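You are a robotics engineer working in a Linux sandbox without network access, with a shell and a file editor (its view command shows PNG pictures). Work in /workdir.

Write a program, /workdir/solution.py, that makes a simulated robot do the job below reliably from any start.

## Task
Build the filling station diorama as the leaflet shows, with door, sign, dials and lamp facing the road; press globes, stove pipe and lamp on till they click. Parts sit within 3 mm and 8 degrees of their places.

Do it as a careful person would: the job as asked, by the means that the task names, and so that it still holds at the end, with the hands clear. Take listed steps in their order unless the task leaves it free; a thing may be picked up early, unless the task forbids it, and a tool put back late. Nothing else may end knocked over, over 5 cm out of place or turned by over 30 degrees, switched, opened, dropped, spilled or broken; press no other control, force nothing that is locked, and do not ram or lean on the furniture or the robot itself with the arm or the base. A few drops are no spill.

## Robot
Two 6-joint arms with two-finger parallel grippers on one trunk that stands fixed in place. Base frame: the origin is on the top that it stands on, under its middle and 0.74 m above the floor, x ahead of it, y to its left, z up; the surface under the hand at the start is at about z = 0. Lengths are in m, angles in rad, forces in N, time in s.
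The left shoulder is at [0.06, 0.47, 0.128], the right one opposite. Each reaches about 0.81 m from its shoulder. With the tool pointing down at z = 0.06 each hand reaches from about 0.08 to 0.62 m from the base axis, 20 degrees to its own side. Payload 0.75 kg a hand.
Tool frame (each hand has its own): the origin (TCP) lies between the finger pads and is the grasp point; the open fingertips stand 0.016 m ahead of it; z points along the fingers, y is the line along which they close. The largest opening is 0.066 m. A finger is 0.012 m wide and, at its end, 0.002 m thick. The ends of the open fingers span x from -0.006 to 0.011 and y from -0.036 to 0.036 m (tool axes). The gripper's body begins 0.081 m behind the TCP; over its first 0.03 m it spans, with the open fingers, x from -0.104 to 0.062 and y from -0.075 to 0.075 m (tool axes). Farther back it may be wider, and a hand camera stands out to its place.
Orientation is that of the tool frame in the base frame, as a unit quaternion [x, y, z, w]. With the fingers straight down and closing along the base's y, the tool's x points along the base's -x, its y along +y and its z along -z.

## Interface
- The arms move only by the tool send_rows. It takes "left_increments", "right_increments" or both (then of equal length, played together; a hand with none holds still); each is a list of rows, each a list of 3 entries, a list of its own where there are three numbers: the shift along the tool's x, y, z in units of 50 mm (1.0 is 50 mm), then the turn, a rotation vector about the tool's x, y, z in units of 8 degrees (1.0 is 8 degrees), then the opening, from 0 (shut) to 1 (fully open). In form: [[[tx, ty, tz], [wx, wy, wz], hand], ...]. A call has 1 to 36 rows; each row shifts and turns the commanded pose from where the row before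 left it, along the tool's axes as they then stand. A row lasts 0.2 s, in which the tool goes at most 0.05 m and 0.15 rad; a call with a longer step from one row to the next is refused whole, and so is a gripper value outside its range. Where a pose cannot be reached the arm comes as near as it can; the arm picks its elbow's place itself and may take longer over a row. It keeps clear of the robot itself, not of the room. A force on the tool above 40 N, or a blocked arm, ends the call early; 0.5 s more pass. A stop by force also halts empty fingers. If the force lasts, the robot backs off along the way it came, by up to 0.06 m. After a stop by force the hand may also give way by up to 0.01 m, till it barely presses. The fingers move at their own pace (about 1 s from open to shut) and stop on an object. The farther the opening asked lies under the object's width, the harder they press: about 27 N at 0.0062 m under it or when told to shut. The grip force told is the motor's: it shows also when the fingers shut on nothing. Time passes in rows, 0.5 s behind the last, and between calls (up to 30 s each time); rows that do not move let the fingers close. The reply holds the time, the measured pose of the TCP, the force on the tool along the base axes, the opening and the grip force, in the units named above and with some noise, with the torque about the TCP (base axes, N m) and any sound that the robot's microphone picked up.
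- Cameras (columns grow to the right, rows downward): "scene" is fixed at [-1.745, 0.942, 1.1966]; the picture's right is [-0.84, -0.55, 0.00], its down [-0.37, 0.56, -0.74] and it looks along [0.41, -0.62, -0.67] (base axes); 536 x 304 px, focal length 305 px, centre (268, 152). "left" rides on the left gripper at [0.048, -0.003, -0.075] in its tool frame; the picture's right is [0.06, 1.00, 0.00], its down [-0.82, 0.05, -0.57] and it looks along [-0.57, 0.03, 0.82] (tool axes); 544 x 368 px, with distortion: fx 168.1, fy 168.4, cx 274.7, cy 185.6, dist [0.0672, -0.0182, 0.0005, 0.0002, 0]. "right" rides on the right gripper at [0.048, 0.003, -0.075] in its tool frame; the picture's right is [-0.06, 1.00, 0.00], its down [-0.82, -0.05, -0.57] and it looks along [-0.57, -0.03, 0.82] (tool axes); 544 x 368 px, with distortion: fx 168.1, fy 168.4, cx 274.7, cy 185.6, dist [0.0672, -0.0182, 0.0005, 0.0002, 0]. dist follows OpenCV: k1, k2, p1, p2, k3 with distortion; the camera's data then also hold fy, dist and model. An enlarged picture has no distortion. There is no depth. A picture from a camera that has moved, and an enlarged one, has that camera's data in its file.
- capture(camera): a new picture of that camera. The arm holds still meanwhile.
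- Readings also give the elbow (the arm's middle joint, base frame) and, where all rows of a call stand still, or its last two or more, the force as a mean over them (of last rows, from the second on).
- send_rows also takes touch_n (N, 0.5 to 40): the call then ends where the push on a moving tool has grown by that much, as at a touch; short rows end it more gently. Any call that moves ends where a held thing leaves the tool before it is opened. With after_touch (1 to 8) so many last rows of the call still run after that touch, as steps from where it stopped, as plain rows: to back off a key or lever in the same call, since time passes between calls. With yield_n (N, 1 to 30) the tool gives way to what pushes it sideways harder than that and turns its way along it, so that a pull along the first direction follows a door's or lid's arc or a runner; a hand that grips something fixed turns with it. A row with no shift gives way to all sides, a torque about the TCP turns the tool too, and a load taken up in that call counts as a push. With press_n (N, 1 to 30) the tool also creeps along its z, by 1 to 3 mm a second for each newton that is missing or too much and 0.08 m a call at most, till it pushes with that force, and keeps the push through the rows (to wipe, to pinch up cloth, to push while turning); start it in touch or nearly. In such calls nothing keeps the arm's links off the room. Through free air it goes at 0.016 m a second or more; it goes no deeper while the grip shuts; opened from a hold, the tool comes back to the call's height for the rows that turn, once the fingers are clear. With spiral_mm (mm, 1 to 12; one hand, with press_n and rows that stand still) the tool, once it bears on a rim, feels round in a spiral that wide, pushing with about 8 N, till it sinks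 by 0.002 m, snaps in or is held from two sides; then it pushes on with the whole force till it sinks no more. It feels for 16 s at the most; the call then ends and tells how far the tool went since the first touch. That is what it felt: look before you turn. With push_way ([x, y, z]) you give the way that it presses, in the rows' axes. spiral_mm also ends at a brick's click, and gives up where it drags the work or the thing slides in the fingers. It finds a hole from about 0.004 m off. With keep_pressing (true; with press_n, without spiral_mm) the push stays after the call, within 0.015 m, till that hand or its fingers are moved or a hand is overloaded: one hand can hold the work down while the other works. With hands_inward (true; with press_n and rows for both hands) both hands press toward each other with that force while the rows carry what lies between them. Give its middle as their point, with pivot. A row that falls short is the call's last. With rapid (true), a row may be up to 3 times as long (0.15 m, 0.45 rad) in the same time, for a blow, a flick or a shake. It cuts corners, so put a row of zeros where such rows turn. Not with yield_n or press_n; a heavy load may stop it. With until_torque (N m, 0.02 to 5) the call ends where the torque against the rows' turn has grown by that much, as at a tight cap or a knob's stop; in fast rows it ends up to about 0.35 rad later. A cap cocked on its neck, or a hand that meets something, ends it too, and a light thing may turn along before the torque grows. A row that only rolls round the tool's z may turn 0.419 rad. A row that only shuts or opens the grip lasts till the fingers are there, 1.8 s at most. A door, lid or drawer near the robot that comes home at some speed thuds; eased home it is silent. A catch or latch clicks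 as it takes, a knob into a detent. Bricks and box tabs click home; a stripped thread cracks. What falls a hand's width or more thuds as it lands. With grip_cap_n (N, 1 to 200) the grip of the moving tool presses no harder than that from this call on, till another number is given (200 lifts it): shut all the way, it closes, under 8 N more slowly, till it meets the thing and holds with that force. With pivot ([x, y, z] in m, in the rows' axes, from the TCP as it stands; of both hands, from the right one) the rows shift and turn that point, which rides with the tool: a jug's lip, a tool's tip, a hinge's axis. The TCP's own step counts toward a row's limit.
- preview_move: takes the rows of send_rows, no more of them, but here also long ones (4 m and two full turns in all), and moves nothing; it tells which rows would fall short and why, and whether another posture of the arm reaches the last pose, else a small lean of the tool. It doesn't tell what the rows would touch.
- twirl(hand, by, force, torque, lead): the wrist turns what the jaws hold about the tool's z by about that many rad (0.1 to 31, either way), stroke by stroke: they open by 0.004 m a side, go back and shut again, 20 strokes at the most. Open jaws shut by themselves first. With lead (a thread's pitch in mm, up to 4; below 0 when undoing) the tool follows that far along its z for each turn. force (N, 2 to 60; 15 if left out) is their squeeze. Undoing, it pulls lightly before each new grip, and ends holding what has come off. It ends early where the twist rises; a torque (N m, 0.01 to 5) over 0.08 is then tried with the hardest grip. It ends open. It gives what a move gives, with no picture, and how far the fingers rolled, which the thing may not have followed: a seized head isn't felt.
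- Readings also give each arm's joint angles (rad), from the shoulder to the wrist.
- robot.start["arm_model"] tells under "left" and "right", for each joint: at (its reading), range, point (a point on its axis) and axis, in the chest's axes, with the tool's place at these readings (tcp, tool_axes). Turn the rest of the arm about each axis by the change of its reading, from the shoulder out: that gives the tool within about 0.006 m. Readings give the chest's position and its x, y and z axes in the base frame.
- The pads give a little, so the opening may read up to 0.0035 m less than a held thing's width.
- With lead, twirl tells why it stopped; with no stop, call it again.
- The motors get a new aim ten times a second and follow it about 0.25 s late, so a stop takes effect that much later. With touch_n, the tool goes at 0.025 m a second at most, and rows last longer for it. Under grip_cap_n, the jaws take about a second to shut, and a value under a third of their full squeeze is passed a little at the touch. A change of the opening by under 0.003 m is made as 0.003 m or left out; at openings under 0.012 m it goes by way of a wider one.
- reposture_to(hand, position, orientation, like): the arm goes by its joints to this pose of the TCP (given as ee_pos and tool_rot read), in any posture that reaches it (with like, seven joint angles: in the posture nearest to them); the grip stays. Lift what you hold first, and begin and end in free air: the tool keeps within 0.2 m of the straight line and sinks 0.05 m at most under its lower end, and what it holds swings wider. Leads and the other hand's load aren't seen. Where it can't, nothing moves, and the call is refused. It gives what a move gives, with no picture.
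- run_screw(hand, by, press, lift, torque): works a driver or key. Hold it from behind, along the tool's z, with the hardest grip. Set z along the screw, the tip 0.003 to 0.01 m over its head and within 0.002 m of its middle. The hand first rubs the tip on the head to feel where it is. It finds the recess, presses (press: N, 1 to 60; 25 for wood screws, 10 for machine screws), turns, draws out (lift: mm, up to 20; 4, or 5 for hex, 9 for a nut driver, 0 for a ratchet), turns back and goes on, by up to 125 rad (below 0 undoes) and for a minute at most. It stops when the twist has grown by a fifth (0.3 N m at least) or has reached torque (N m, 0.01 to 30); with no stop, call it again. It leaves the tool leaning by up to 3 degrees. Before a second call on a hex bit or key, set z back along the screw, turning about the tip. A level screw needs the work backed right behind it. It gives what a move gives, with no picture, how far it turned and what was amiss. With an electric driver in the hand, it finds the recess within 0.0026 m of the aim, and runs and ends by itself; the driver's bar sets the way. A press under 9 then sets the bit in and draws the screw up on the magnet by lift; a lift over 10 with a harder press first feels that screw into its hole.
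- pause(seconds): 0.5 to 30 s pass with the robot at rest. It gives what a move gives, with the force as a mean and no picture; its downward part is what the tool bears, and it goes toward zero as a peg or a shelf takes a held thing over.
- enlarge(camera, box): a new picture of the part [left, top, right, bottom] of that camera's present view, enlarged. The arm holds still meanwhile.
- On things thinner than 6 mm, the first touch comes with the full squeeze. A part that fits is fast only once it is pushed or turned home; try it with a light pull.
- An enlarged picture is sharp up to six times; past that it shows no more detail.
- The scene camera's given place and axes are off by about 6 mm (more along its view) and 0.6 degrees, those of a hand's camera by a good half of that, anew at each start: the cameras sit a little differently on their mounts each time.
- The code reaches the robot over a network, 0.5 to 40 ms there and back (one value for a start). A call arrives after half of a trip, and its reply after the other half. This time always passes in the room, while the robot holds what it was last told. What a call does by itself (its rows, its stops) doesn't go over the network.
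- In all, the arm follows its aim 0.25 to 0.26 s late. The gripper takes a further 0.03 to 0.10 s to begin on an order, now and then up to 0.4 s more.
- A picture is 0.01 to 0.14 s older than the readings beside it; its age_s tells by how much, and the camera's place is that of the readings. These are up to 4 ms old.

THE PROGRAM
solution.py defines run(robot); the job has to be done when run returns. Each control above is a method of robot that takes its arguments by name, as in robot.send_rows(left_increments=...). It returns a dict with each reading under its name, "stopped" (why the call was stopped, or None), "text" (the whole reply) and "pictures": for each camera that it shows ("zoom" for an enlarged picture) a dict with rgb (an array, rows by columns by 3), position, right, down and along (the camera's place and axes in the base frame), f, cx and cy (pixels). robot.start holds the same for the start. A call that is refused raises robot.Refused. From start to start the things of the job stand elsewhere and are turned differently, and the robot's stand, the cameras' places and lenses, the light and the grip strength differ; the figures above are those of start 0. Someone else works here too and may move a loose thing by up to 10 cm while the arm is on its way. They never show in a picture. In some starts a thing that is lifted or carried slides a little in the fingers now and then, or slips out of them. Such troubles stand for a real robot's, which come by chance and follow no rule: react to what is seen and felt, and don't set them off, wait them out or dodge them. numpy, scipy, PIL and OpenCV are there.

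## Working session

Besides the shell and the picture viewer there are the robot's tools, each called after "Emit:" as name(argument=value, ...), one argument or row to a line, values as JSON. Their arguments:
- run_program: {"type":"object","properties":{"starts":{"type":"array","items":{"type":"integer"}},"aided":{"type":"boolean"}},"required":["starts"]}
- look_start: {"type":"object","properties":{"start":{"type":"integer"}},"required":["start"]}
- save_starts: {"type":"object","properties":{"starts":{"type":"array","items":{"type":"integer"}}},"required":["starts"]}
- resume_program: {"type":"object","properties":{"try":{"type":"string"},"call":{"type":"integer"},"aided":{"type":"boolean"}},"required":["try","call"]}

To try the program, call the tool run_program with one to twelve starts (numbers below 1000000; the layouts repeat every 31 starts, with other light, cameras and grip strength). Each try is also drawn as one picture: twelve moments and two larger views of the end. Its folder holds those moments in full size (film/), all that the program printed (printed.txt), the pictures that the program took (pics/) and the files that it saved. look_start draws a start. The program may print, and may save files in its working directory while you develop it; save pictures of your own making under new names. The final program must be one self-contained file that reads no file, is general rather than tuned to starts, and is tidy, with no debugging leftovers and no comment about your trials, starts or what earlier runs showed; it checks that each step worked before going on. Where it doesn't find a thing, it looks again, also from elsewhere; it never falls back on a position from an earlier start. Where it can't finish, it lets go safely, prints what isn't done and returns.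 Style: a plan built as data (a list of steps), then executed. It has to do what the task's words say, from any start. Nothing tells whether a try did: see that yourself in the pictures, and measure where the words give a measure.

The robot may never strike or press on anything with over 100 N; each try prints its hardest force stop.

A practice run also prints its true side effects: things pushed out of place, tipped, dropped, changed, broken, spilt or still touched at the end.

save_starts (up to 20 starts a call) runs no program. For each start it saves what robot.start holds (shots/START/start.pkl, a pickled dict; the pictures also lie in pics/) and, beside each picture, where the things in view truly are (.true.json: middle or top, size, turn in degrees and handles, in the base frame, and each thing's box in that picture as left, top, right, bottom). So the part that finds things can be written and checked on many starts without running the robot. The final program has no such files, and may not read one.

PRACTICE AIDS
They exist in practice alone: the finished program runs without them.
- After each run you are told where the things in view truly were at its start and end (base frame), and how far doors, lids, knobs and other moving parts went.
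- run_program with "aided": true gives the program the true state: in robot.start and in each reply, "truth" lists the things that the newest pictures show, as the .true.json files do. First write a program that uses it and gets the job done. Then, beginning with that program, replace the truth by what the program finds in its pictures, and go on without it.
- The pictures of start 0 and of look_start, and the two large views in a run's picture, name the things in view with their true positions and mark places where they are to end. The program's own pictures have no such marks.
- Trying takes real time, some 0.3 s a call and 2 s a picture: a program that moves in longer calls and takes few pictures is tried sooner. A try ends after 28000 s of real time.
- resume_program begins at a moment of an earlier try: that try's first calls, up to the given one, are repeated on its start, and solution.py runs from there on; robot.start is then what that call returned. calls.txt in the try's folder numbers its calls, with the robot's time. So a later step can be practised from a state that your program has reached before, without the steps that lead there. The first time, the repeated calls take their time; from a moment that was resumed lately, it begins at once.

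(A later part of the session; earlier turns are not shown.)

```bash
cd /workdir && cat src/35_detect.py src/40_kin.py src/45_belief.py
```

```text
# ---------------------------------------------------------------- the lie of the land

class Relief:
    """The height of the given bodies over each square millimetre of the table."""
    CORNER, SHAPE = np.array([-0.15, -0.8]), (1600, 900)
    MARGINS = np.array([0, 1, 2, 3, 5, 7, 9, 12, 16])

    def __init__(self, bodies):
        self.height = np.zeros(self.SHAPE, np.float32)
        tops = [(apply(b.pose, s.points), s.fillet) for b in bodies for s in b.model.firm]
        for points, fillet in sorted(tops, key=lambda top: top[0][:, 2].max() + top[1]):
            corners = (points[:, None, :2] + fillet * np.array([[1, 0], [0, 1], [-1, 0], [0, -1]])).reshape(-1, 2)
            hull = cv2.convexHull(np.int32((corners - self.CORNER) / MM * 16))
            cv2.fillConvexPoly(self.height, hull, float(points[:, 2].max() + fillet), shift=4)

    def cells(self, points):
        x, y = (np.clip(((points[..., k] - self.CORNER[k]) / MM + 0.5).astype(int), 0, self.SHAPE[1 - k] - 1)
                for k in (0, 1))
        return y, x

    def under(self, points):
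        return self.height[self.cells(points)]

    @cached_property
    def swollen(self):
        """The relief grown sideways by each of the margins, and upward by half as much."""
        grown, layers = self.height, []
        for margin in range(self.MARGINS[-1] + 1):
            if margin in self.MARGINS:
                layers.append(grown + np.float32(margin * MM / 2))
            grown = cv2.dilate(grown, cv2.getStructuringElement((cv2.MORPH_CROSS, cv2.MORPH_RECT)[margin % 2], (3, 3)))
        return np.stack(layers, -1)

    def room(self, points):
        """The margin that each point keeps from the relief; below zero if it lies inside."""
        clear = np.sum(points[..., 2:] > self.swollen[self.cells(points)], -1)
        return np.r_[-1, self.MARGINS][clear] * MM


@lru_cache(None)
def skin(model, count=200):
    """Points spread evenly over a model's surface, with their normals and paints, and its area."""
    rng = np.random.default_rng(0)
    body, hits, shadow = Body(model, np.eye(4)), [], []
    for way in unit(np.array([w for w in product((-1.0, 0.0, 1.0), repeat=3) if any(w)])):
        across = np.linalg.svd(way[None])[2][1:]
        eye = model.middle + 2.0 * way
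        rays = unit(rng.uniform(-1, 1, (1500, 2)) @ across * model.radius - 2.0 * way)
        dist, paint, normal, owner = cast([body], eye, rays)
        hits.append(np.c_[eye + dist[:, None] * rays, normal, paint][owner == 0])
        shadow.append(np.mean(owner == 0) * 4 * model.radius ** 2)
    hits = rng.permutation(np.concatenate(hits))[:12 * count]
    chosen, far = [0], np.full(len(hits), np.inf)
    while len(chosen) < count:
        far = np.minimum(far, np.sum((hits[:, :3] - hits[chosen[-1], :3]) ** 2, 1))
        chosen.append(int(far.argmax()))
    hits = hits[chosen]
    return hits[:, :3], hits[:, 3:6], hits[:, 6].astype(int), 4 * np.mean(shadow)


def settle(model, pose, ground):
    """The pose in which a part comes to rest on the ground, tipping from the given one."""
    points = np.concatenate([model.points, skin(model)[0]])
    pad = np.r_[model.pad, np.zeros(len(points) - len(model.pad))]
    centre = skin(model)[0].mean(0)
    for span in (4, 4, 4, 4, 1.5, 0.5):
        tilts = np.array([(a, b, 0) for a, b in product(np.linspace(-span, span, 5) * DEG, repeat=2)])
        rots = Rotation.from_rotvec(tilts).as_matrix() @ pose[:3, :3]
        middle = apply(pose, centre)
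        world = (points - centre) @ rots.transpose(0, 2, 1) + middle
        lift = (ground.under(world) + pad - world[..., 2]).max(1)
        best = np.argmin(lift + 0.3 * MM * np.linalg.norm(tilts, axis=1))
        pose = frame(rots[best], middle + lift[best] * Z - rots[best] @ centre)
    return pose


# ---------------------------------------------------------------- finding loose parts

class Clues:
    """What a view says for and against something standing in front of the known bodies."""
    STEP = 2

    def __init__(self, view, known):
        self.view = view
        u, v = np.meshgrid(*(np.arange(0, n, self.STEP, dtype=float) for n in view.size))
        self.pixels = np.stack([u, v], -1)
        coarse = self.pixels[::2, ::2]
        dist, paint, _, _ = cast(known + view.hand, view.eye, view.rays(coarse.reshape(-1, 2) + 1))
        dist, paint = (np.kron(x.reshape(coarse.shape[:2]), np.ones((2, 2), int))[:len(u), :u.shape[1]]
                       for x in (dist, paint))
        self.dist = cv2.erode(dist, np.ones((3, 3)))
        self.plain = cv2.morphologyEx(np.float32(paint), cv2.MORPH_GRADIENT, np.ones((3, 3))) == 0
        self.tones = tone(view.colours(self.pixels))
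        fits = [likeness(self.tones, np.roll(paint, by, axis)) for by, axis in product((-1, 1), (0, 1))]
        self.usual = np.maximum(np.max(fits, 0), np.where(self.plain, 0.25, 0.5))
        self.maps = {}

    def look_up(self, points):
        pixels, _ = self.view.project(points)
        u, v = (np.clip((pixels[..., k] / self.STEP + 0.5).astype(int), 0, self.dist.shape[1 - k] - 1) for k in (0, 1))
        open_to_view = np.linalg.norm(points - self.view.eye, axis=-1) < self.dist[v, u] + 8 * MM
        return v, u, self.view.inside(pixels) & open_to_view

    def worth(self, points):
        """How much the view counts for things at these points, by how large they show."""
        return np.minimum(self.view.f * MM / np.linalg.norm(points - self.view.eye, axis=-1), 1.2) ** 2

    def evidence(self, model):
        """For each of a model's paints, how much better than the known bodies it explains each pixel."""
        if model not in self.maps:
            self.maps[model] = np.stack([likeness(self.tones, k) - self.usual for k in np.unique(skin(model)[2])], -1)
        return self.maps[model]

    def colour(self, model, poses, count=200):
        """For each pose the share of the part's picture that is better explained by it, less the rest."""
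        points, normals, paints, _ = skin(model)
        points, normals, which = points[:count], normals[:count], np.unique(paints, return_inverse=True)[1][:count]
        world = apply(poses, points)
        facing = np.maximum(np.sum((normals @ poses[:, :3, :3].swapaxes(1, 2)) * unit(self.view.eye - world), -1), 0)
        v, u, seen = self.look_up(world)
        return 4 * np.mean(facing * seen * self.evidence(model)[v, u, which], 1)

    @cached_property
    def slope(self):
        light = cv2.GaussianBlur(tone(self.view.soft)[..., 0], (0, 0), 0.8)
        return np.stack(np.gradient(light)[::-1], -1)

    @cached_property
    def busy(self):
        """How much edge there is round each pixel that the known bodies don't account for."""
        steep = np.sum(self.slope[::self.STEP, ::self.STEP] ** 2, -1)
        return cv2.GaussianBlur(self.plain * steep / (steep + 0.015 ** 2), (0, 0), self.view.f / 70)

    def ring(self, centres, radius):
        """How clearly the outline of a ball shows at each of the centres."""
        sight = unit(centres - self.view.eye)
        first = unit(np.cross(sight, self.view.pose[:3, 0]))
        angle = np.arange(16)[:, None] * np.pi / 8
        points = centres[:, None] + radius * (np.cos(angle) * first[:, None] + np.sin(angle) * np.cross(sight, first)[:, None])
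        pixels, _ = self.view.project(points)
        outward = unit(pixels - pixels.mean(1, keepdims=True))
        u, v = (np.clip((pixels[..., k] + 0.5).astype(int), 0, self.view.size[k] - 1) for k in (0, 1))
        radial = np.sum(self.slope[v, u] * outward, -1) ** 2
        total = np.sum(self.slope[v, u] ** 2, -1)
        value = (1.6 * radial - 0.8 * total) / (total + 0.012 ** 2) - 0.1
        return np.mean(value * self.look_up(points)[2], 1)


def by_colour(model, poses, clues, count=200):
    middles = apply(poses, model.middle)
    values = np.zeros(len(poses))
    for c in clues:
        shows = c.view.inside(c.view.project(middles)[0], -15)
        values[shows] += c.worth(middles[shows]) * c.colour(model, poses[shows], count)
    return values


def lowest(kind):
    """How far a part's middle lies above the ground in each way that it may rest."""
    return -np.array([((kind.model.points - kind.model.middle) @ r[2] - kind.model.pad).min() for r in kind.rests])


def resting(kind, rests, places, ground):
    """Poses of a part lying in the numbered ways with its middle over places (x, y, turn)."""
    rots = Rotation.from_euler("z", places[:, 2:]).as_matrix() @ kind.rests[rests]
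    spots = (skin(kind.model)[0][:12] - kind.model.middle) @ rots[:, :2].swapaxes(1, 2) + places[:, None, :2]
    return frame(rots, np.c_[places[:, :2], ground.under(spots).mean(1) + lowest(kind)[rests]] - rots @ kind.model.middle)


def peaks(values, places, apart, count):
    """The numbers of the best few places that lie apart from one another."""
    values, chosen = values.copy(), []
    while len(chosen) < count and values.max(initial=-np.inf) > -np.inf:
        chosen.append(int(values.argmax()))
        values[np.linalg.norm(places - places[chosen[-1]], axis=1) < apart] = -np.inf
    return chosen


def attitudes(kind, poses):
    """Numbers that are alike for poses in which a part looks alike."""
    across = poses[:, :3, 0]
    by_turns = [0 * across, across, np.c_[across ** 2, 1.4 * across * np.roll(across, 1, axis=1)]]
    return np.c_[poses[:, :3, 2], by_turns[kind.turns]]


def lattice(area, step):
    x, y = np.meshgrid(*(np.arange(low, high, step) for low, high in zip(*area)))
    return np.c_[x.ravel(), y.ravel()]


def guess_balls(kind, clues, area, ground, count):
    """Likely poses of a globe: where a ball's outline shows, with its neck any way round."""
    def centres(places):
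        return np.c_[places, ground.under(places) + BALL_RADIUS]

    coarse = centres(lattice(area, 4.5 * MM))
    busy = 0
    for c in clues:
        v, u, seen = c.look_up(coarse)
        busy = np.maximum(busy, c.busy[v, u] * seen * np.minimum(2 * c.worth(coarse), 1))
    places = (coarse[np.argsort(-busy)[:1500], None, :2] + lattice([[-1.5, -1.5], [2, 2]], 1.5) * MM).reshape(-1, 2)
    balls = centres(places)
    values = sum(c.worth(balls) * c.ring(balls, BALL_RADIUS) for c in clues)
    good = np.argsort(-values)[:600]
    values = values[good] + 0.5 * by_colour(kind.model, frame(pos=balls[good] - BALL_HEIGHT * Z), clues, 60)
    rots = [kind.rests[0], kind.rests[2]] + [spin(Z * a) @ kind.rests[1] for a in np.arange(10) * np.pi / 5]
    return [[frame(rot, balls[good[k]] - rot @ (BALL_HEIGHT * Z)) for rot in rots]
            for k in peaks(values, places[good], 15 * MM, count)]


def proposals(kind, clues, area, ground, rng, count=6000):
    """Ways and places to lie in that put some point of a part behind a pixel of its colour."""
    points, _, paints, _ = skin(kind.model)
    which = np.unique(paints, return_inverse=True)[1]
    pool = []
    for c in clues:
        strength = cv2.erode(c.evidence(kind.model), np.ones((2, 2))).reshape(*c.dist.shape, -1) * np.bincount(which) / len(which)
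        v, u, paint = np.nonzero(strength > 0.02)
        rays = c.view.rays(c.pixels[v, u])
        spots = c.view.eye + rays * ((c.view.eye[2] - 0.025) / np.maximum(-rays[:, 2], 1e-3))[:, None]
        near = np.all((spots[:, :2] > area[0] - 0.06) & (spots[:, :2] < area[1] + 0.06), 1)
        near &= c.dist[v, u] > 0.8 * np.linalg.norm(spots - c.view.eye, axis=1)
        pool.append(np.c_[np.tile(c.view.eye, (len(u), 1)), rays, paint, strength[v, u, paint]][near])
    pool = np.concatenate(pool)
    if not len(pool):
        return np.zeros(0, int), np.zeros((0, 3))
    pool = pool[rng.choice(len(pool), count, p=pool[:, 7] / pool[:, 7].sum())]
    eyes, rays, paint = pool[:, :3], pool[:, 3:6], pool[:, 6].astype(int)
    first = np.searchsorted(np.sort(which), paint)
    anchors = points[np.argsort(which)[first + rng.integers(np.bincount(which)[paint])]] - kind.model.middle
    rests, turns = rng.integers(len(kind.rests), size=count), rng.uniform(-np.pi, np.pi, (count, 1))
    anchors = (Rotation.from_euler("z", turns).as_matrix() @ kind.rests[rests] @ anchors[..., None])[..., 0]
    floor = 0.0
    for _ in range(2):
        height = floor + lowest(kind)[rests] + anchors[:, 2]
        middles = eyes + rays * ((height - eyes[:, 2]) / rays[:, 2])[:, None] - anchors
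        floor = ground.under(middles)
    inside = np.all((middles[:, :2] > area[0]) & (middles[:, :2] < area[1]), 1)
    return rests[inside], np.c_[middles[:, :2], turns][inside]


def guess(kind, clues, area, ground, count):
    """Likely poses of a part by its colours, in groups that share a place."""
    if kind.ball:
        return guess_balls(kind, clues, area, ground, count)
    rng, model, groups = np.random.default_rng(0), kind.model, []
    all_rests, all_places = proposals(kind, clues, area, ground, rng)
    if not len(all_rests):
        return groups
    all_values = by_colour(model, resting(kind, all_rests, all_places, ground), clues, 40)
    for k in peaks(all_values, all_places[:, :2], model.radius, count):
        near = np.linalg.norm(all_places[:, :2] - all_places[k, :2], axis=1) < model.radius
        rests, places, values = all_rests[near], all_places[near], all_values[near]
        poses = resting(kind, rests, places, ground)
        for jitter, points in ((1.2, 50), (0.8, 70), (0.45, 100), (0.25, 200)):
            keep = peaks(values, attitudes(kind, poses), 0.6, 12)
            rests, places = np.repeat(rests[keep], 300 // len(keep)), np.repeat(places[keep], 300 // len(keep), 0)
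            noise = rng.normal(size=places.shape) * jitter * [4 * MM, 4 * MM, 6 * MM / model.radius]
            noise[::300 // len(keep)] = 0
            places = places + noise
            poses = resting(kind, rests, places, ground)
            values = by_colour(model, poses, clues, points)
        keep = peaks(values, attitudes(kind, poses), 0.6, 6)
        groups.append([poses[j] for j in keep if values[j] >= values[keep[0]] - 0.35 * abs(values[keep[0]])])
    return groups


@dataclass
class Find:
    pose: np.ndarray
    cov: np.ndarray
    edges: float
    colour: float

    @property
    def merit(self):
        return self.edges + 0.5 * self.colour


def examine(kind, pose, clues, known, ground, doubt=(3 * MM, 8.0)):
    """Fits a part that rests on the ground to the views, beginning at the given pose."""
    views, model = [c.view for c in clues], kind.model
    shifts, turns = doubt
    for _ in range(2):
        body = Body(model, settle(model, pose, ground))
        found = fit(views, [body], known, body.middle, spread([shifts, shifts, 0.8 * MM], [2, 2, turns]), spacing=5.0)
        pose, shifts, turns = found.move @ body.pose, 1.5 * MM, 3.0
        if found.support < 0.15:
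            break
    points = apply(pose, skin(model)[0])
    shown = sum(c.worth(points[0]) * c.look_up(points)[2].mean() for c in clues)
    colour = by_colour(model, pose[None], clues)[0] / max(shown, 0.3)
    return Find(pose, found.cov, found.support * min(1.0, found.count / 25), colour)


def best_clues(model, pose, clues, count):
    points = apply(pose, skin(model)[0])
    worth = np.array([c.worth(points[0]) * c.look_up(points)[2].mean() ** 2 for c in clues])
    return [clues[k] for k in np.argsort(-worth)[:count] if worth[k] > 0.3 * worth.max()]


def search(kind, clues, known, ground, area, count):
    """The best fit at each of the few most likely places in an area, best first."""
    finds = []
    for poses in guess(kind, clues, area, ground, count):
        near = best_clues(kind.model, poses[0], clues, 3)
        if near:
            finds.append(max((examine(kind, pose, near, known, ground) for pose in poses), key=lambda f: f.merit))
    return sorted(finds, key=lambda f: -f.merit)


# ---------------------------------------------------------------- the arms' build
# Six angles: waist, shoulder, elbow, forearm roll, wrist pitch, wrist roll.

SHOULDER = {"left": np.array([0.06, 0.47, 0.128]), "right": np.array([0.06, -0.47, 0.128])}
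JOINT_AXES = np.array([Z, Y, Y, Z, Y, Z])
LINKS = np.array([[0, 0, 0], [0.05955, 0, 0.3], [0, 0, 0.3], [0, 0, 0], [0, 0, 0], [0, 0, 0.2]])
LOWEST = np.array([-2.6, -0.6, 0.45, -2.9, 0.3, -2.95])
HIGHEST = np.array([2.6, 1.17, 2.62, 2.9, 2.12, 2.95])
STIFFNESS = np.array([70, 255, 250, 55, 105, 11])
WIDEST, FINGER_TIP, FINGER_MIDDLE, FINGER_LEAN = 0.066, 0.016, 0.0039, 0.11
FINGER_BASE = ((-28, 28), (6, 34), (-76, -45))
HOUSING_BOXES = [((-30, 32), (-78, 78), (-108, -76)), ((25, 62), (-19, 19), (-90, -68)),
                 ((-104, -28), (-24, 24), (-135, -92)), ((-30, 30), (-30, 30), (-230, -135))]
FINGER, HOUSING = finger_model(), Model([box(*bounds, "other") for bounds in HOUSING_BOXES])
MIRROR = np.diag([1.0, -1, 1, 1])


def forward(hand, q):
    """The tool's pose for one set of angles or a stack of them, and its step for a turn of each joint."""
    rot, pos, points, axes = np.eye(3), SHOULDER[hand] + 0 * q[..., :3], [], []
    for k, (axis, link) in enumerate(zip(JOINT_AXES, LINKS)):
        rot = rot @ Rotation.from_rotvec(q[..., k, None] * axis).as_matrix()
        points.append(pos)
        axes.append(rot @ axis)
        pos = pos + rot @ link
    jac = np.stack([np.concatenate([np.cross(a, pos - p), a], -1) for a, p in zip(axes, points)], -1)
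    return frame(rot, pos), jac


def joints(hand, poses):
    """Joint angles for one pose or a stack of them; out of reach, the elbow angle is too small."""
    rot = poses[..., :3, :3]
    x, y, z = np.moveaxis(poses[..., :3, 3] - LINKS[5, 2] * rot[..., 2] - SHOULDER[hand], -1, 0)
    waist, out = np.arctan2(y, x), np.hypot(x, y)
    upper, lower, crook = norm(LINKS[1]), LINKS[2, 2], np.arctan2(LINKS[1, 0], LINKS[1, 2])
    bend = np.arccos(np.clip((out ** 2 + z ** 2 - upper ** 2 - lower ** 2) / (2 * upper * lower), -1, 1))
    shoulder = np.arctan2(out, z) - np.arctan2(lower * np.sin(bend), upper + lower * np.cos(bend)) - crook
    cw, sw, cp, sp = np.cos(waist), np.sin(waist), np.cos(shoulder + bend + crook), np.sin(shoulder + bend + crook)
    forearm = np.stack([np.stack([cw * cp, sw * cp, -sp], -1), np.stack([-sw, cw, 0 * sp], -1),
                        np.stack([cw * sp, sw * sp, cp], -1)], -2)
    m = forearm @ rot
    return np.stack([waist, shoulder, bend + crook, np.arctan2(m[..., 1, 2], m[..., 0, 2]),
                     np.arccos(np.clip(m[..., 2, 2], -1, 1)), np.arctan2(m[..., 2, 1], -m[..., 2, 0])], -1)


def dead_band(q):
    """The middle and half the width of the range in which a command may lead a joint that stands still."""
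    lever = forward(HANDS[0], q)[1][..., 2, :]
    upper = LINKS[1, 2] * np.sin(q[..., 1]) + LINKS[1, 0] * np.cos(q[..., 1])
    fore = LINKS[2, 2] * np.sin(q[..., 1] + q[..., 2])
    hand = -lever[..., 1] - upper - fore
    sag, half = 0.04 * lever, np.array([1.9, 3.7, 6.5, 2.6, 2.7, 1.8]) / 1000 + 0 * q
    sag[..., 1], sag[..., 2] = -0.0535 * (upper + 0.6 * fore + 0.15 * hand), -0.042 * (0.6 * fore + 0.3 * hand)
    half[..., 1] += 0.53 * np.abs(sag[..., 1])
    return sag, half


def least_angles(q):
    """The lower ends of the joints' ranges. Turned aside, the upper arm may lean back less: a wall may be near."""
    return LOWEST + np.clip(0.38 * (np.abs(q[..., :1]) - 0.7), 0, 0.21) * np.eye(6)[1]


def slack(q):
    """How far the joints are from the ends of their comfortable range; below zero outside it."""
    return np.minimum(q - least_angles(q), HIGHEST - q).min(-1)


def fingers(tool, opening):
    return [Body(FINGER, tool @ side @ shift(y=opening / 2)) for side in (np.eye(4), MIRROR)]


def gripper(tool, opening):
    return fingers(tool, opening) + [Body(HOUSING, tool)]


def shell(x, y, z, spacing=21):
    """Points on the faces of a box (mm)."""
    spans = [np.linspace(a, b, int(np.ceil((b - a) / spacing)) + 1) for a, b in (x, y, z)]
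    return np.array([p for p in product(*spans) if p[0] in x or p[1] in y or p[2] in z]) * MM


def finger_span(back):
    """Where a finger begins and ends along the tool's x, at a distance behind its tip."""
    return -1.6 * MM - 0.39 * back, 9.4 * MM + 0.19 * back


def shut_hull():
    """Points on the shut gripper: where each lies, the room it needs, and how it moves as the fingers open."""
    rows = [(*point, 7 * MM, 0) for bounds in HOUSING_BOXES for point in shell(*bounds)]
    rows += [(x, side * y, z, 4 * MM, side / 2) for x, y, z in shell(*FINGER_BASE, 16) for side in (-1, 1)]
    for back, side in product(np.array([0, 3, 6, 10, 14, 19, 25, 32, 40, 50, 60]) * MM, (-1, 1)):
        inner, outer = FINGER_LEAN * back, min(2 * MM + 0.47 * back, 9 * MM + 0.3 * back)
        rows += [(x, side * y, FINGER_TIP - back, 0.08 * max(back - 10 * MM, 0), side / 2)
                 for x in np.linspace(*finger_span(back), 4) for y in (inner, outer)]
    rows = np.array(rows)
    return rows[:, :3], rows[:, 3], rows[:, 4:] * Y


HULL, HULL_NEEDS, HULL_OPENS = shut_hull()


def hull(opening):
    """Points on the gripper, for one opening or for each of a list."""
    return HULL + np.asarray(opening)[..., None, None] * HULL_OPENS


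# ---------------------------------------------------------------- what is believed, and how firmly

class Belief:
    """One Kalman filter over the errors of all its members: arms, cameras, base and parts."""

    def __init__(self):
        self.cov, self.members = np.zeros((0, 0)), []

    def enrol(self, member, cov):
        self.cov = block_diag(self.cov, cov)
        self.members.append(member)
        return slice(len(self.cov) - len(cov), len(self.cov))

    def reset(self, block, cov):
        self.cov[block, :] = self.cov[:, block] = 0
        self.cov[block, block] = cov

    def relative(self, thing, other, about):
        """The step of a thing against another about a point, per unit of each error, and its covariance."""
        jac = carry(about) @ (thing.motion() - other.motion())
        return jac, jac @ self.cov @ jac.T

    def learn(self, thing, other, about, measure, noise):
        """Takes in a measurement of a thing against another; `measure` turns a prior covariance into a Fit."""
        jac, known = self.relative(thing, other, about)
        found = measure(known + noise)
        if found.support:
            gain = self.cov @ jac.T @ np.linalg.inv(known + noise)
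            exact = self.cov @ jac.T @ np.linalg.inv(known + 1e-4 * noise)
            wanted = inv(other.pose) @ nudge(jac @ gain @ gap(found.move, np.eye(4), about), about) @ thing.pose
            self.cov -= gain @ (known + noise - found.cov) @ gain.T
            self.cov = (self.cov + self.cov.T) / 2
            for _ in range(3):
                errors = exact @ gap(other.pose @ wanted, thing.pose, about)
                for member in self.members:
                    member.correct(errors[member.block])
        return found


class Thing:
    """Something rigid that rides on a parent, or stands in the room. Its error is a step in the parent's axes."""

    def __init__(self, belief, model, parent=None, pose=np.eye(4), cov=np.zeros((6, 6))):
        self.belief, self.model = belief, model
        self.centre = np.zeros(3) if model is None else model.middle
        self.block = belief.enrol(self, cov)
        self.put(parent, pose, cov)

    def put(self, parent, pose, cov):
        self.parent, self.local = parent, pose if parent is None else inv(parent.pose) @ pose
        self.belief.reset(self.block, cov)

    def loosen(self, cov):
        self.belief.cov[self.block, self.block] += cov

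    def correct(self, step):
        self.local = nudge(step, apply(self.local, self.centre)) @ self.local

    @property
    def pose(self):
        return self.local if self.parent is None else self.parent.pose @ self.local

    @property
    def middle(self):
        return apply(self.pose, self.centre)

    def motion(self):
        """The thing's step about the room's origin per unit of each error."""
        if self.parent is None:
            jac, axes = np.zeros((6, len(self.belief.cov))), np.eye(3)
        else:
            jac, axes = self.parent.motion(), self.parent.pose[:3, :3]
        jac[:, self.block] = carry(-self.middle) @ block_diag(axes, axes)
        return jac
```

```bash
cd /workdir && cat src/50_arm.py src/55_room.py src/58_parts.py src/60_survey.py
```

```text
# ---------------------------------------------------------------- moving an arm

class Setback(Exception):
    """A step didn't go as planned; it may be tried again."""


def line(start, end, shares):
    """Poses along the straight way from one pose to another."""
    step = gap(end, start, start[:3, 3])
    shares = np.asarray(shares)[:, None]
    return frame(Rotation.from_rotvec(shares * step[3:]).as_matrix() @ start[:3, :3], start[:3, 3] + shares * step[:3])


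def eased(count):
    """Shares of a way for so many rows, with a soft start and end."""
    return 0.5 - 0.5 * np.cos(np.arange(1, count + 1) * np.pi / count)


class Arm:
    """One arm. Its joints truly stand at their readings plus an offset, some play, and a sag under load.

    `pose` is the tool's true pose as far as it is known. `lead` is how far the command lies ahead
    of the readings: friction holds each joint still till that exceeds its dead band."""
    OFFSET, PLAY, SAG = 2.2 * DEG, 0.12 * DEG, 0.02

    def __init__(self, room, hand):
        self.room, self.hand, self.belief = room, hand, room.belief
        self.errors, self.mount = np.zeros((3, 6)), np.eye(4)
        joint_cov = np.diag(np.repeat([self.OFFSET, self.PLAY, self.SAG], 6) ** 2)
        self.block = self.belief.enrol(self, block_diag(joint_cov, spread(2 * MM, 0.15)))
        self.lead, self.held, self.parked = np.zeros(6), None, False
        self.q = joints(hand, self.read_pose(room.robot.start))
        self.read(room.robot.start)
        self.asked = self.opening
        self.lens = room.robot.start["pictures"][hand]
        mounted = inv(self.read_pose(room.robot.start)) @ View(self.lens).pose
        self.camera = Thing(self.belief, None, self, self.pose @ mounted, spread(3.5 * MM, 0.35))
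        self.jaws = Thing(self.belief, None, self, self.pose)

    def read_pose(self, reply):
        return frame(Rotation.from_quat(reply[self.hand + "_tool_rot"]).as_matrix(), reply[self.hand + "_ee_pos"])

    def read(self, reply):
        q = joints(self.hand, self.read_pose(reply))
        kept = np.exp(-np.abs(q - self.q).sum() / 1.5)
        play = slice(self.block.start + 6, self.block.start + 12)
        self.belief.cov[play] *= kept
        self.belief.cov[:, play] *= kept
        self.belief.cov[play, play] += (1 - kept ** 2) * self.PLAY ** 2 * np.eye(6)
        self.errors[1] *= kept
        self.q, self.opening = q, reply[self.hand + "_finger_gap"]
        self.force = np.array(reply[self.hand + "_wrist_force"])
        self.lever = forward(self.hand, q)[1][2]
        self.correct(np.zeros(24))

    def correct(self, step):
        self.errors += step[:18].reshape(3, 6)
        self.mount = nudge(step[18:], SHOULDER[self.hand]) @ self.mount
        pose, self.jac = forward(self.hand, self.q + self.errors[0] + self.errors[1] + self.errors[2] * self.lever)
        self.pose = self.mount @ pose

    def loosen_mount(self):
        """Lets the arm's stand take up what the board's place, once settled on, is off by."""
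        mount = slice(self.block.start + 18, self.block.stop)
        self.belief.cov[mount, mount] += spread([0.015, 0.015, 0], 0)

    def motion(self):
        jac = np.zeros((6, len(self.belief.cov)))
        by_joint = carry(-self.pose[:3, 3]) @ self.jac
        jac[:, self.block] = np.c_[by_joint, by_joint, by_joint * self.lever, carry(-SHOULDER[self.hand])]
        return jac

    def aim(self, poses):
        """The readings at which the tool truly stands at a pose, or at each of a stack."""
        q = joints(self.hand, inv(self.mount) @ poses)
        return q - self.errors[0] - self.errors[1] - self.errors[2] * forward(self.hand, q)[1][..., 2, :]

    def reaches(self, poses):
        return slack(joints(self.hand, inv(self.mount) @ poses) - self.errors[0])

    def place_at(self, q):
        """The tool's true pose at given readings."""
        return self.mount @ forward(self.hand, q + self.errors[0] + self.errors[2] * forward(self.hand, q)[1][..., 2, :])[0]

    def send(self, commands, openings=None, **options):
        """Plays rows that take the commanded joints through the given angles. Returns the last reply."""
        poses = forward(self.hand, np.vstack([self.q + self.lead, commands]))[0]
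        steps = inv(poses[:-1]) @ poses[1:]
        openings = np.full(len(steps), self.asked) if openings is None else np.asarray(openings)
        rows = [[(step[:3, 3] / 0.05).tolist(), (rotvec(step) / (8 * DEG)).tolist(), float(np.clip(width / WIDEST, 0, 1))]
                for step, width in zip(steps, openings)]
        self.asked, self.parked = openings[-1], False
        for first in range(0, len(rows), 36):
            reply = self.room.call("send_rows", **{self.hand + "_increments": rows[first:first + 36]}, **options)
            if reply["stopped"]:
                break
        self.lead = np.zeros(6) if reply["stopped"] else commands[-1] - self.q
        return reply

    def follow(self, path, **options):
        """Takes the readings through the given angles, with each command a dead band ahead."""
        sag, half = dead_band(np.vstack([self.q, path]))
        strain, commands = np.clip((self.lead - sag[0]) / half[0], -1, 1), []
        for k, move in enumerate(np.diff(np.vstack([self.q, path]), axis=0), 1):
            strain = np.clip(strain + 8 * move / half[k], -1, 1)
            commands.append(path[k - 1] + sag[k] + strain * half[k])
        reply = self.send(np.array(commands), **options)
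        if reply["stopped"]:
            raise Setback(f"the {self.hand} arm was stopped: {reply['stopped']}")
        return strain

    def go(self, path):
        """Follows a path through free air. What the dead bands can't account for is taken as a steady pull."""
        strain = self.follow(path)
        sag, half = dead_band(self.q)
        self.lead = np.clip(self.lead, sag + np.where(strain >= 1, 0.5, -1) * half, sag + np.where(strain <= -1, -0.5, 1) * half)

    def straight(self, pose, pace):
        """The readings along the straight way to a pose, at no more than `pace` metres a row."""
        step = gap(pose, self.pose, self.pose[:3, 3])
        return self.aim(line(self.pose, pose, eased(int(1.6 * max(norm(step[:3]) / pace, norm(step[3:]) / 0.1)) + 1)))

    def glide(self, pose, pace=0.02):
        if self.reaches(pose) < -0.12:
            raise Setback(f"the {self.hand} arm cannot reach there")
        self.go(self.straight(pose, pace))

    def miss(self, pose, point):
        """The step that is left to a pose, about a point."""
        return gap(pose, self.pose, point)

    def close_in(self, pose, within, point=None, tries=6):
        """Corrects the tool's pose till a point that rides on it lies within a distance of its aim."""
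        local = np.zeros(3) if point is None else apply(inv(self.pose), point)
        for _ in range(tries):
            left = self.miss(pose, apply(self.pose, local))
            if norm(left[:3]) < within and norm(left[3:]) < 0.5 * DEG + 5 * within:
                break
            self.glide(pose)

    def swing(self, corners):
        """Moves joint by joint through a list of postures."""
        path = []
        for start, end in zip([self.q] + corners, corners):
            shares = np.linspace(0, 1, 21)[:, None]
            poses = forward(self.hand, start + shares * (end - start))[0]
            steps = inv(poses[:-1]) @ poses[1:]
            longest = max(np.linalg.norm(steps[:, :3, 3], axis=1).max() / 0.042, np.linalg.norm(rotvec(steps), axis=1).max() / 0.125)
            path.extend(start + eased(int(32 * longest) + 1)[:, None] * (end - start))
        self.go(np.array(path))

    def grip(self, opening):
        self.send(np.tile(self.q + self.lead, (2, 1)), [opening, opening])

    def bear(self, force, point, rows=3):
        """Leans on what the tool touches at a point, with a force beyond the joints' friction."""
        strain = self.jac.T @ np.r_[force, np.cross(point - self.pose[:3, 3], force)] / STIFFNESS
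        sag, half = dead_band(self.q)
        lead = sag + strain + half * np.tanh(strain / half)
        return self.send(self.q + self.lead + np.outer(np.arange(1, rows + 1) / rows, lead - self.lead))


# ---------------------------------------------------------------- the room: looking and finding a way

DOWN = np.diag([-1.0, 1, -1])
PICTURE_NOISE = spread(0.12 * MM, 0.08)
CRUISING_HEIGHT = 0.1


def leaning(azimuth, tilt, roll):
    """Tool orientations whose fingers lean by `tilt` toward `azimuth`, rolled about the fingers."""
    angles = np.stack(np.broadcast_arrays(azimuth, -np.asarray(tilt)), -1).reshape(-1, 2)
    rolls = np.broadcast_arrays(azimuth, tilt, roll)[2].reshape(-1, 1)
    return Rotation.from_euler("ZY", angles).as_matrix() @ DOWN @ Rotation.from_euler("z", rolls).as_matrix()


class Room:
    """The robot and all that is known to stand round it."""

    def __init__(self, robot):
        self.robot, self.belief, self.arms = robot, Belief(), {}
        self.arms = {hand: Arm(self, hand) for hand in HANDS}
        self.table = Body(table_model(), np.eye(4))
        self.board = Thing(self.belief, board_model())
        self.base = Thing(self.belief, base_model())
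        self.parts, self.bounds, self.clicks = [], [], 0

    def call(self, control, **arguments):
        try:
            reply = getattr(self.robot, control)(**arguments)
        except self.robot.Refused as refusal:
            raise Setback(f"{control} was refused: {refusal}") from refusal
        for arm in self.arms.values():
            if arm.hand + "_ee_pos" in reply:
                arm.read(reply)
        self.clicks += any(sound in str(reply.get("heard")) for sound in ("snap", "click"))
        return reply

    def other(self, arm):
        return self.arms[HANDS[arm.hand == HANDS[0]]]

    def bodies(self, without=()):
        """All that shows in a picture, but for the hands."""
        things = [self.table, self.board, self.base] + [p for p in self.parts if p.found] + [p.rack for p in self.parts if p.rack]
        return [Body(t.model, t.pose) for t in things if t not in without]

    def relief(self, without=()):
        held = [arm.held for arm in self.arms.values()]
        return Relief(self.bodies([*without, *held]) + self.bounds)

    # ------------------------------------------------------------ pictures

    def view(self, arm, picture):
        view = View(picture)
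        view.arm = arm
        self.aim_view(view)
        view.balance(self.bodies())
        return view

    def aim_view(self, view):
        arm, other = view.arm, self.other(view.arm)
        view.pose, view.hand = arm.camera.pose, fingers(arm.pose, arm.opening) + gripper(other.pose, other.opening)

    def snap(self, arm, points=None):
        """A picture from a hand's camera: the whole view, or an enlargement that holds the given points."""
        if points is None:
            return self.view(arm, self.call("capture", camera=arm.hand)["pictures"][arm.hand])
        lens = arm.lens
        local = apply(inv(arm.camera.pose), points)
        size = np.array(lens["rgb"].shape[1::-1])
        pixels = local[:, :2] / np.maximum(local[:, 2:], 0.02) * lens["f"] + [lens["cx"], lens["cy"]]
        low, high = np.clip(pixels.min(0), 0, size), np.clip(pixels.max(0), 0, size)
        span = size * np.clip(((high - low) / size).max(), 1 / 6, 1)
        corner = np.clip((low + high - span) / 2, 0, size - span)
        return self.enlarge(arm, [int(round(n)) for n in (*corner, *(corner + span))])

    def enlarge(self, arm, part):
        return self.view(arm, self.call("enlarge", camera=arm.hand, box=part)["pictures"]["zoom"])

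    def observe(self, view, thing, riders=(), least=0.15, widen=1.5):
        """Fits a thing, with what rides on it, to a view, and learns from that."""
        bodies = [Body(t.model, t.pose) for t in (thing, *riders)]
        others = self.bodies([thing, *riders])
        about = view.eye + 0.15 * view.pose[:3, 2] if thing in (self.board, self.base) else thing.middle

        def measure(cov):
            found = fit([view], bodies, others, about, cov * widen)
            if found.support < least or found.count < 12:
                found.support = 0.0
            return found

        found = self.belief.learn(thing, view.arm.camera, about, measure, PICTURE_NOISE)
        self.aim_view(view)
        return found

    def regain(self, view, thing, jolt):
        """Observes a thing that may have been jolted out of its believed pose by up to `jolt`."""
        axes = block_diag(*[thing.parent.pose[:3, :3]] * 2)
        known = 1.5 * (self.belief.relative(thing, view.arm.camera, thing.middle)[1] + PICTURE_NOISE)
        near, far = (fit([view], [Body(thing.model, thing.pose)], self.bodies([thing]), thing.middle, cov)
                     for cov in (known, known + axes @ jolt @ axes.T))
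        if far.support > max(near.support + 0.08, 0.3) and far.count > 0.7 * near.count:
            thing.put(thing.parent, far.move @ thing.pose, jolt / 9 + axes.T @ known @ axes)
        return self.observe(view, thing)

    def calibrate(self, view):
        """Learns from the fingers in a view how the camera sits on the hand."""
        arm, hand = view.arm, view.hand[:2]
        view.hand = []
        found = self.belief.learn(arm.jaws, arm.camera, view.eye, lambda cov: fit([view], hand, [], view.eye, cov), PICTURE_NOISE)
        self.aim_view(view)
        return found

    def orient(self, view):
        """Learns from base and board in a view where the camera is."""
        built = [p for p in self.parts if p.placed]
        return self.observe(view, self.base, built), self.observe(view, self.board)

    def look(self, arm, points=None):
        view = self.snap(arm, points)
        self.orient(view)
        return view

    # ------------------------------------------------------------ ways through free air

    def bulk(self, arm):
        """Points on a hand and its load, in the tool's frame, and the room that each needs."""
        points, needs = hull(max(arm.opening, arm.asked)), HULL_NEEDS
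        if arm.held:
            load = apply(arm.held.local, np.concatenate([skin(arm.held.model)[0], arm.held.model.points[::4]]))
            points, needs = np.concatenate([points, load]), np.r_[needs, np.zeros(len(load))]
        return points, needs

    def first_free(self, arm, poses):
        """The first of some poses that a hand reaches with room to spare, else the best of them."""
        points, needs = self.bulk(arm)
        room = (self.relief().room(apply(np.array(poses), points)) - needs).min(1)
        return poses[np.minimum(np.minimum(room / (8 * MM), arm.reaches(np.array(poses)) / 0.02), 1).argmax()]

    def route(self, arm, goal):
        """Postures that lead to a goal posture, rising as far as it takes to keep clear."""
        points, needs = self.bulk(arm)
        relief, end, best = self.relief(), arm.place_at(goal), (-np.inf, None)
        least = [max(CRUISING_HEIGHT - apply(pose, points)[:, 2].min(), 0) for pose in (arm.pose, end)]
        least = np.array(least) * (norm((end - arm.pose)[:2, 3]) > 0.1)
        for rise in np.maximum(sorted(product((0, 0.04, 0.08, 0.13, 0.19), repeat=2), key=sum), least):
            raised = arm.aim(np.array([shift(z=up) @ pose for up, pose in zip(rise, (arm.pose, end))]))
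            raised = np.clip(raised, least_angles(raised), HIGHEST)
            corners = [q for q, up in zip(raised, rise) if up > 0.01] + [goal]
            path = np.concatenate([np.linspace(a, b, int(np.abs(b - a).max() / 0.025) + 2)
                                   for a, b in zip([arm.q] + corners, corners)])
            poses = arm.place_at(path)
            room = (relief.room(apply(poses, points)) - needs / 2).min(1)
            to_start, to_end = (np.linalg.norm(poses[:, :3, 3] - p[:3, 3], axis=1) for p in (arm.pose, end))
            wanted = np.minimum(np.minimum(room[0] + 0.2 * to_start, room[-1] + 0.2 * to_end) - 4 * MM, 10 * MM)
            spare = (room - wanted).min()
            if spare > best[0]:
                best = spare, corners
            if spare >= 0:
                break
        return best[1]

    def travel(self, arm, pose):
        """Takes a hand to a pose through free air, after the other one has made way."""
        self.park(self.other(arm))
        arm.swing(self.route(arm, arm.aim(pose)))

    def park(self, arm):
        """Takes a hand to its own side, from where its camera watches the base."""
        if not arm.parked:
            side = np.sign(SHOULDER[arm.hand][1])
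            spot = np.array([0.27, side * 0.42, 0.2])
            way = self.base.middle - spot
            arm.swing(self.route(arm, arm.aim(frame(leaning(np.arctan2(way[1], way[0]), 35 * DEG, 0)[0], spot))))
            arm.parked = True


@dataclass(frozen=True)
class Step:
    """One part's place on its host: position (mm), turn (degrees), and how far it slides down onto it (mm)."""
    name: str
    kind: str
    host: str
    at: tuple
    depth: float
    turn: float = 0.0
    clicks: bool = False


class Part(Thing):
    def __init__(self, room, step):
        self.step, self.name, self.kind = step, step.name, KINDS[step.kind]
        super().__init__(room.belief, self.kind.model)
        self.host = next((p for p in room.parts if p.name == step.host), room.base)
        self.found, self.placed, self.rack, self.move = False, False, None, None
        self.mishaps, self.refuted = 0.0, []

    @property
    def seat(self):
        return self.host.pose @ shift(*np.array(self.step.at) * MM) @ turn(Z, self.step.turn * DEG)


# ---------------------------------------------------------------- finding the base and the parts

TABLE_AREA = np.array([[0.08, -0.58], [0.62, 0.55]])


def station_kind():
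    """The board with the base on it, for telling roughly where both are."""
    top = 9 + 16
    return Kind(Model([box(390, 150, (0, 9), "mat"), box(140, (-80, 100), (9, top), "paving"),
                       decal("+z", top, (138, (-79, -60)), "road"), decal("+z", top, ((-113, -17), (21, 82)), "floor"),
                       decal("+z", top, ((-1, 138), (38, 99)), "grass")]), [UPRIGHT], 1)


def find_station(room, views):
    """Finds board and base in the first views; from then on the arms are measured against the board."""
    points, normals, paints, _ = skin(station_kind().model, 900)
    points, paints = points[normals[:, 2] > 0.9], paints[normals[:, 2] > 0.9]
    kinds, which, counts = np.unique(paints, return_inverse=True, return_counts=True)
    weights = (counts ** -0.5)[which]
    clues = [Clues(view, [room.table]) for view in views]
    maps = [cv2.blur(np.stack([likeness(c.tones, k) - 0.25 for k in kinds], -1), (3, 3)) for c in clues]
    rng = np.random.default_rng(0)
    places = rng.uniform([0.2, -0.3, -np.pi], [0.55, 0.3, np.pi], (6000, 3))
    for jitter in (1.0, 0.6, 0.3, 0.15, 0.07, 0.0):
        poses = frame(Rotation.from_euler("z", places[:, 2:]).as_matrix(), np.c_[places[:, :2], 0 * places[:, 0]])
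        values = 0
        for c, evidence in zip(clues, maps):
            v, u, seen = c.look_up(apply(poses, points))
            values = values + (evidence[v, u, which] * seen) @ weights
        keep = np.argsort(-values)[:20]
        places = np.repeat(places[keep], 40, 0) + rng.normal(size=(800, 3)) * jitter * [0.025, 0.025, 0.15]
    pose = poses[keep[0]] @ shift(z=9 * MM)
    room.board.put(None, pose, spread([0.02, 0.02, 0], [0, 0, 4]))
    room.base.put(room.board, pose @ shift(y=0.01), spread([3 * MM, 3 * MM, 0.1 * MM], [0.05, 0.05, 1]))
    return min(room.observe(view, room.base, widen=1.0).support for view in views)


def set_out(room):
    """Finds board and base in the first pictures, and returns those."""
    views = [room.view(arm, arm.lens) for arm in room.arms.values()]
    for view in views:
        room.calibrate(view)
    find_station(room, views)
    for view in views:
        view.balance(room.bodies())
        room.orient(view)
    room.board.put(None, room.board.pose, np.zeros((6, 6)))
    for arm in room.arms.values():
        arm.loosen_mount()
    room.bounds = [Body(keep_out_model(), room.board.pose)] + [Body(plinth_model(), shift(*p[:2])) for p in SHOULDER.values()]
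    return views


def overlook(room, arm, pose):
    """The whole view from a pose, and enlargements of the ground before the fingers."""
    room.travel(arm, pose)
    room.look(arm)
    views = []
    for half in ([0, 0, 290, 196], [254, 0, 544, 196]):
        views.append(room.enlarge(arm, half))
        room.orient(views[-1])
    return views


def scan(room, inward=0.0):
    """Views of the whole table: each hand's camera sees its half, strip by strip."""
    views, middle = [], room.board.middle
    for arm in room.arms.values():
        y = middle[1] + np.sign(SHOULDER[arm.hand][1]) * (0.27 - inward)
        for x, tilt in ((0.2, 0), (middle[0] - 0.01, 0), (middle[0] + 0.08, 12)):
            views += overlook(room, arm, frame(leaning(0, tilt * DEG, 0)[0], [x, y, 0.19]))
        room.park(arm)
        views.append(room.look(arm))
    return views


def lay(room, part, pose, doubt=(1.5 * MM, 3.0)):
    """Notes that a part lies loose at a pose."""
    shifts, turns = doubt
    part.put(room.board, pose, spread([shifts, shifts, 0.6 * MM], [1.0, 1.0, turns]) * (4 if part.kind.ball else 1))
    part.found, part.placed = True, False
    part.rack = Body(part.kind.rack, pose) if part.kind.racked else None


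def setting(room, part):
    """What to look for of a loose part, the bodies round it, and the ground that it may lie on."""
    kind = part.kind.in_rack if part.kind.racked else part.kind
    return kind, room.bodies([part, part.rack]) + room.bounds, Relief([room.board, room.base])


def area_round(point, reach):
    return point[:2] + np.array([[-reach], [reach]])


def seek(room, part, views, area):
    """Looks for a part in some views, within an area. Places where it was sought in vain count less."""
    kind, known, ground = setting(room, part)
    finds = search(kind, [Clues(view, known) for view in views], known, ground, area, 3 + len(part.refuted))
    merits = [f.merit - 0.25 * sum(norm(apply(f.pose, part.centre) - place) < 0.015 for place in part.refuted) for f in finds]
    if max(merits, default=0) > 0.3:
        lay(room, part, finds[np.argmax(merits)].pose)


def take_stock(room, views):
    """Finds all loose parts anew in views of the table, the plainest ones first."""
    loose = sorted((p for p in room.parts if not p.placed), key=lambda p: list(KINDS).index(p.step.kind))
    for part in loose:
        part.found, part.rack = False, None
    for part in loose:
        seek(room, part, views, TABLE_AREA)


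def look_for(room, part):
    """Looks for a part round the place where it last was, then all over the table."""
    if part.parent:
        place = part.middle
        arm = min(room.arms.values(), key=lambda a: norm(SHOULDER[a.hand] - place))
        way = place - SHOULDER[arm.hand]
        views = []
        for swerve in (-0.5, 0.5):
            rot = leaning(np.arctan2(way[1], way[0]) + swerve, 15 * DEG, 0)[0]
            poses = [frame(rot, np.r_[place[:2], height] + 0.03 * rot[:, 0]) for height in (0.15, 0.19, 0.24)]
            views += overlook(room, arm, room.first_free(arm, poses))
        seek(room, part, views, area_round(place, 0.14))
    for inward in (0.1, -0.06, 0.2):
        if not part.found:
            take_stock(room, scan(room, inward))
    return part.found
```

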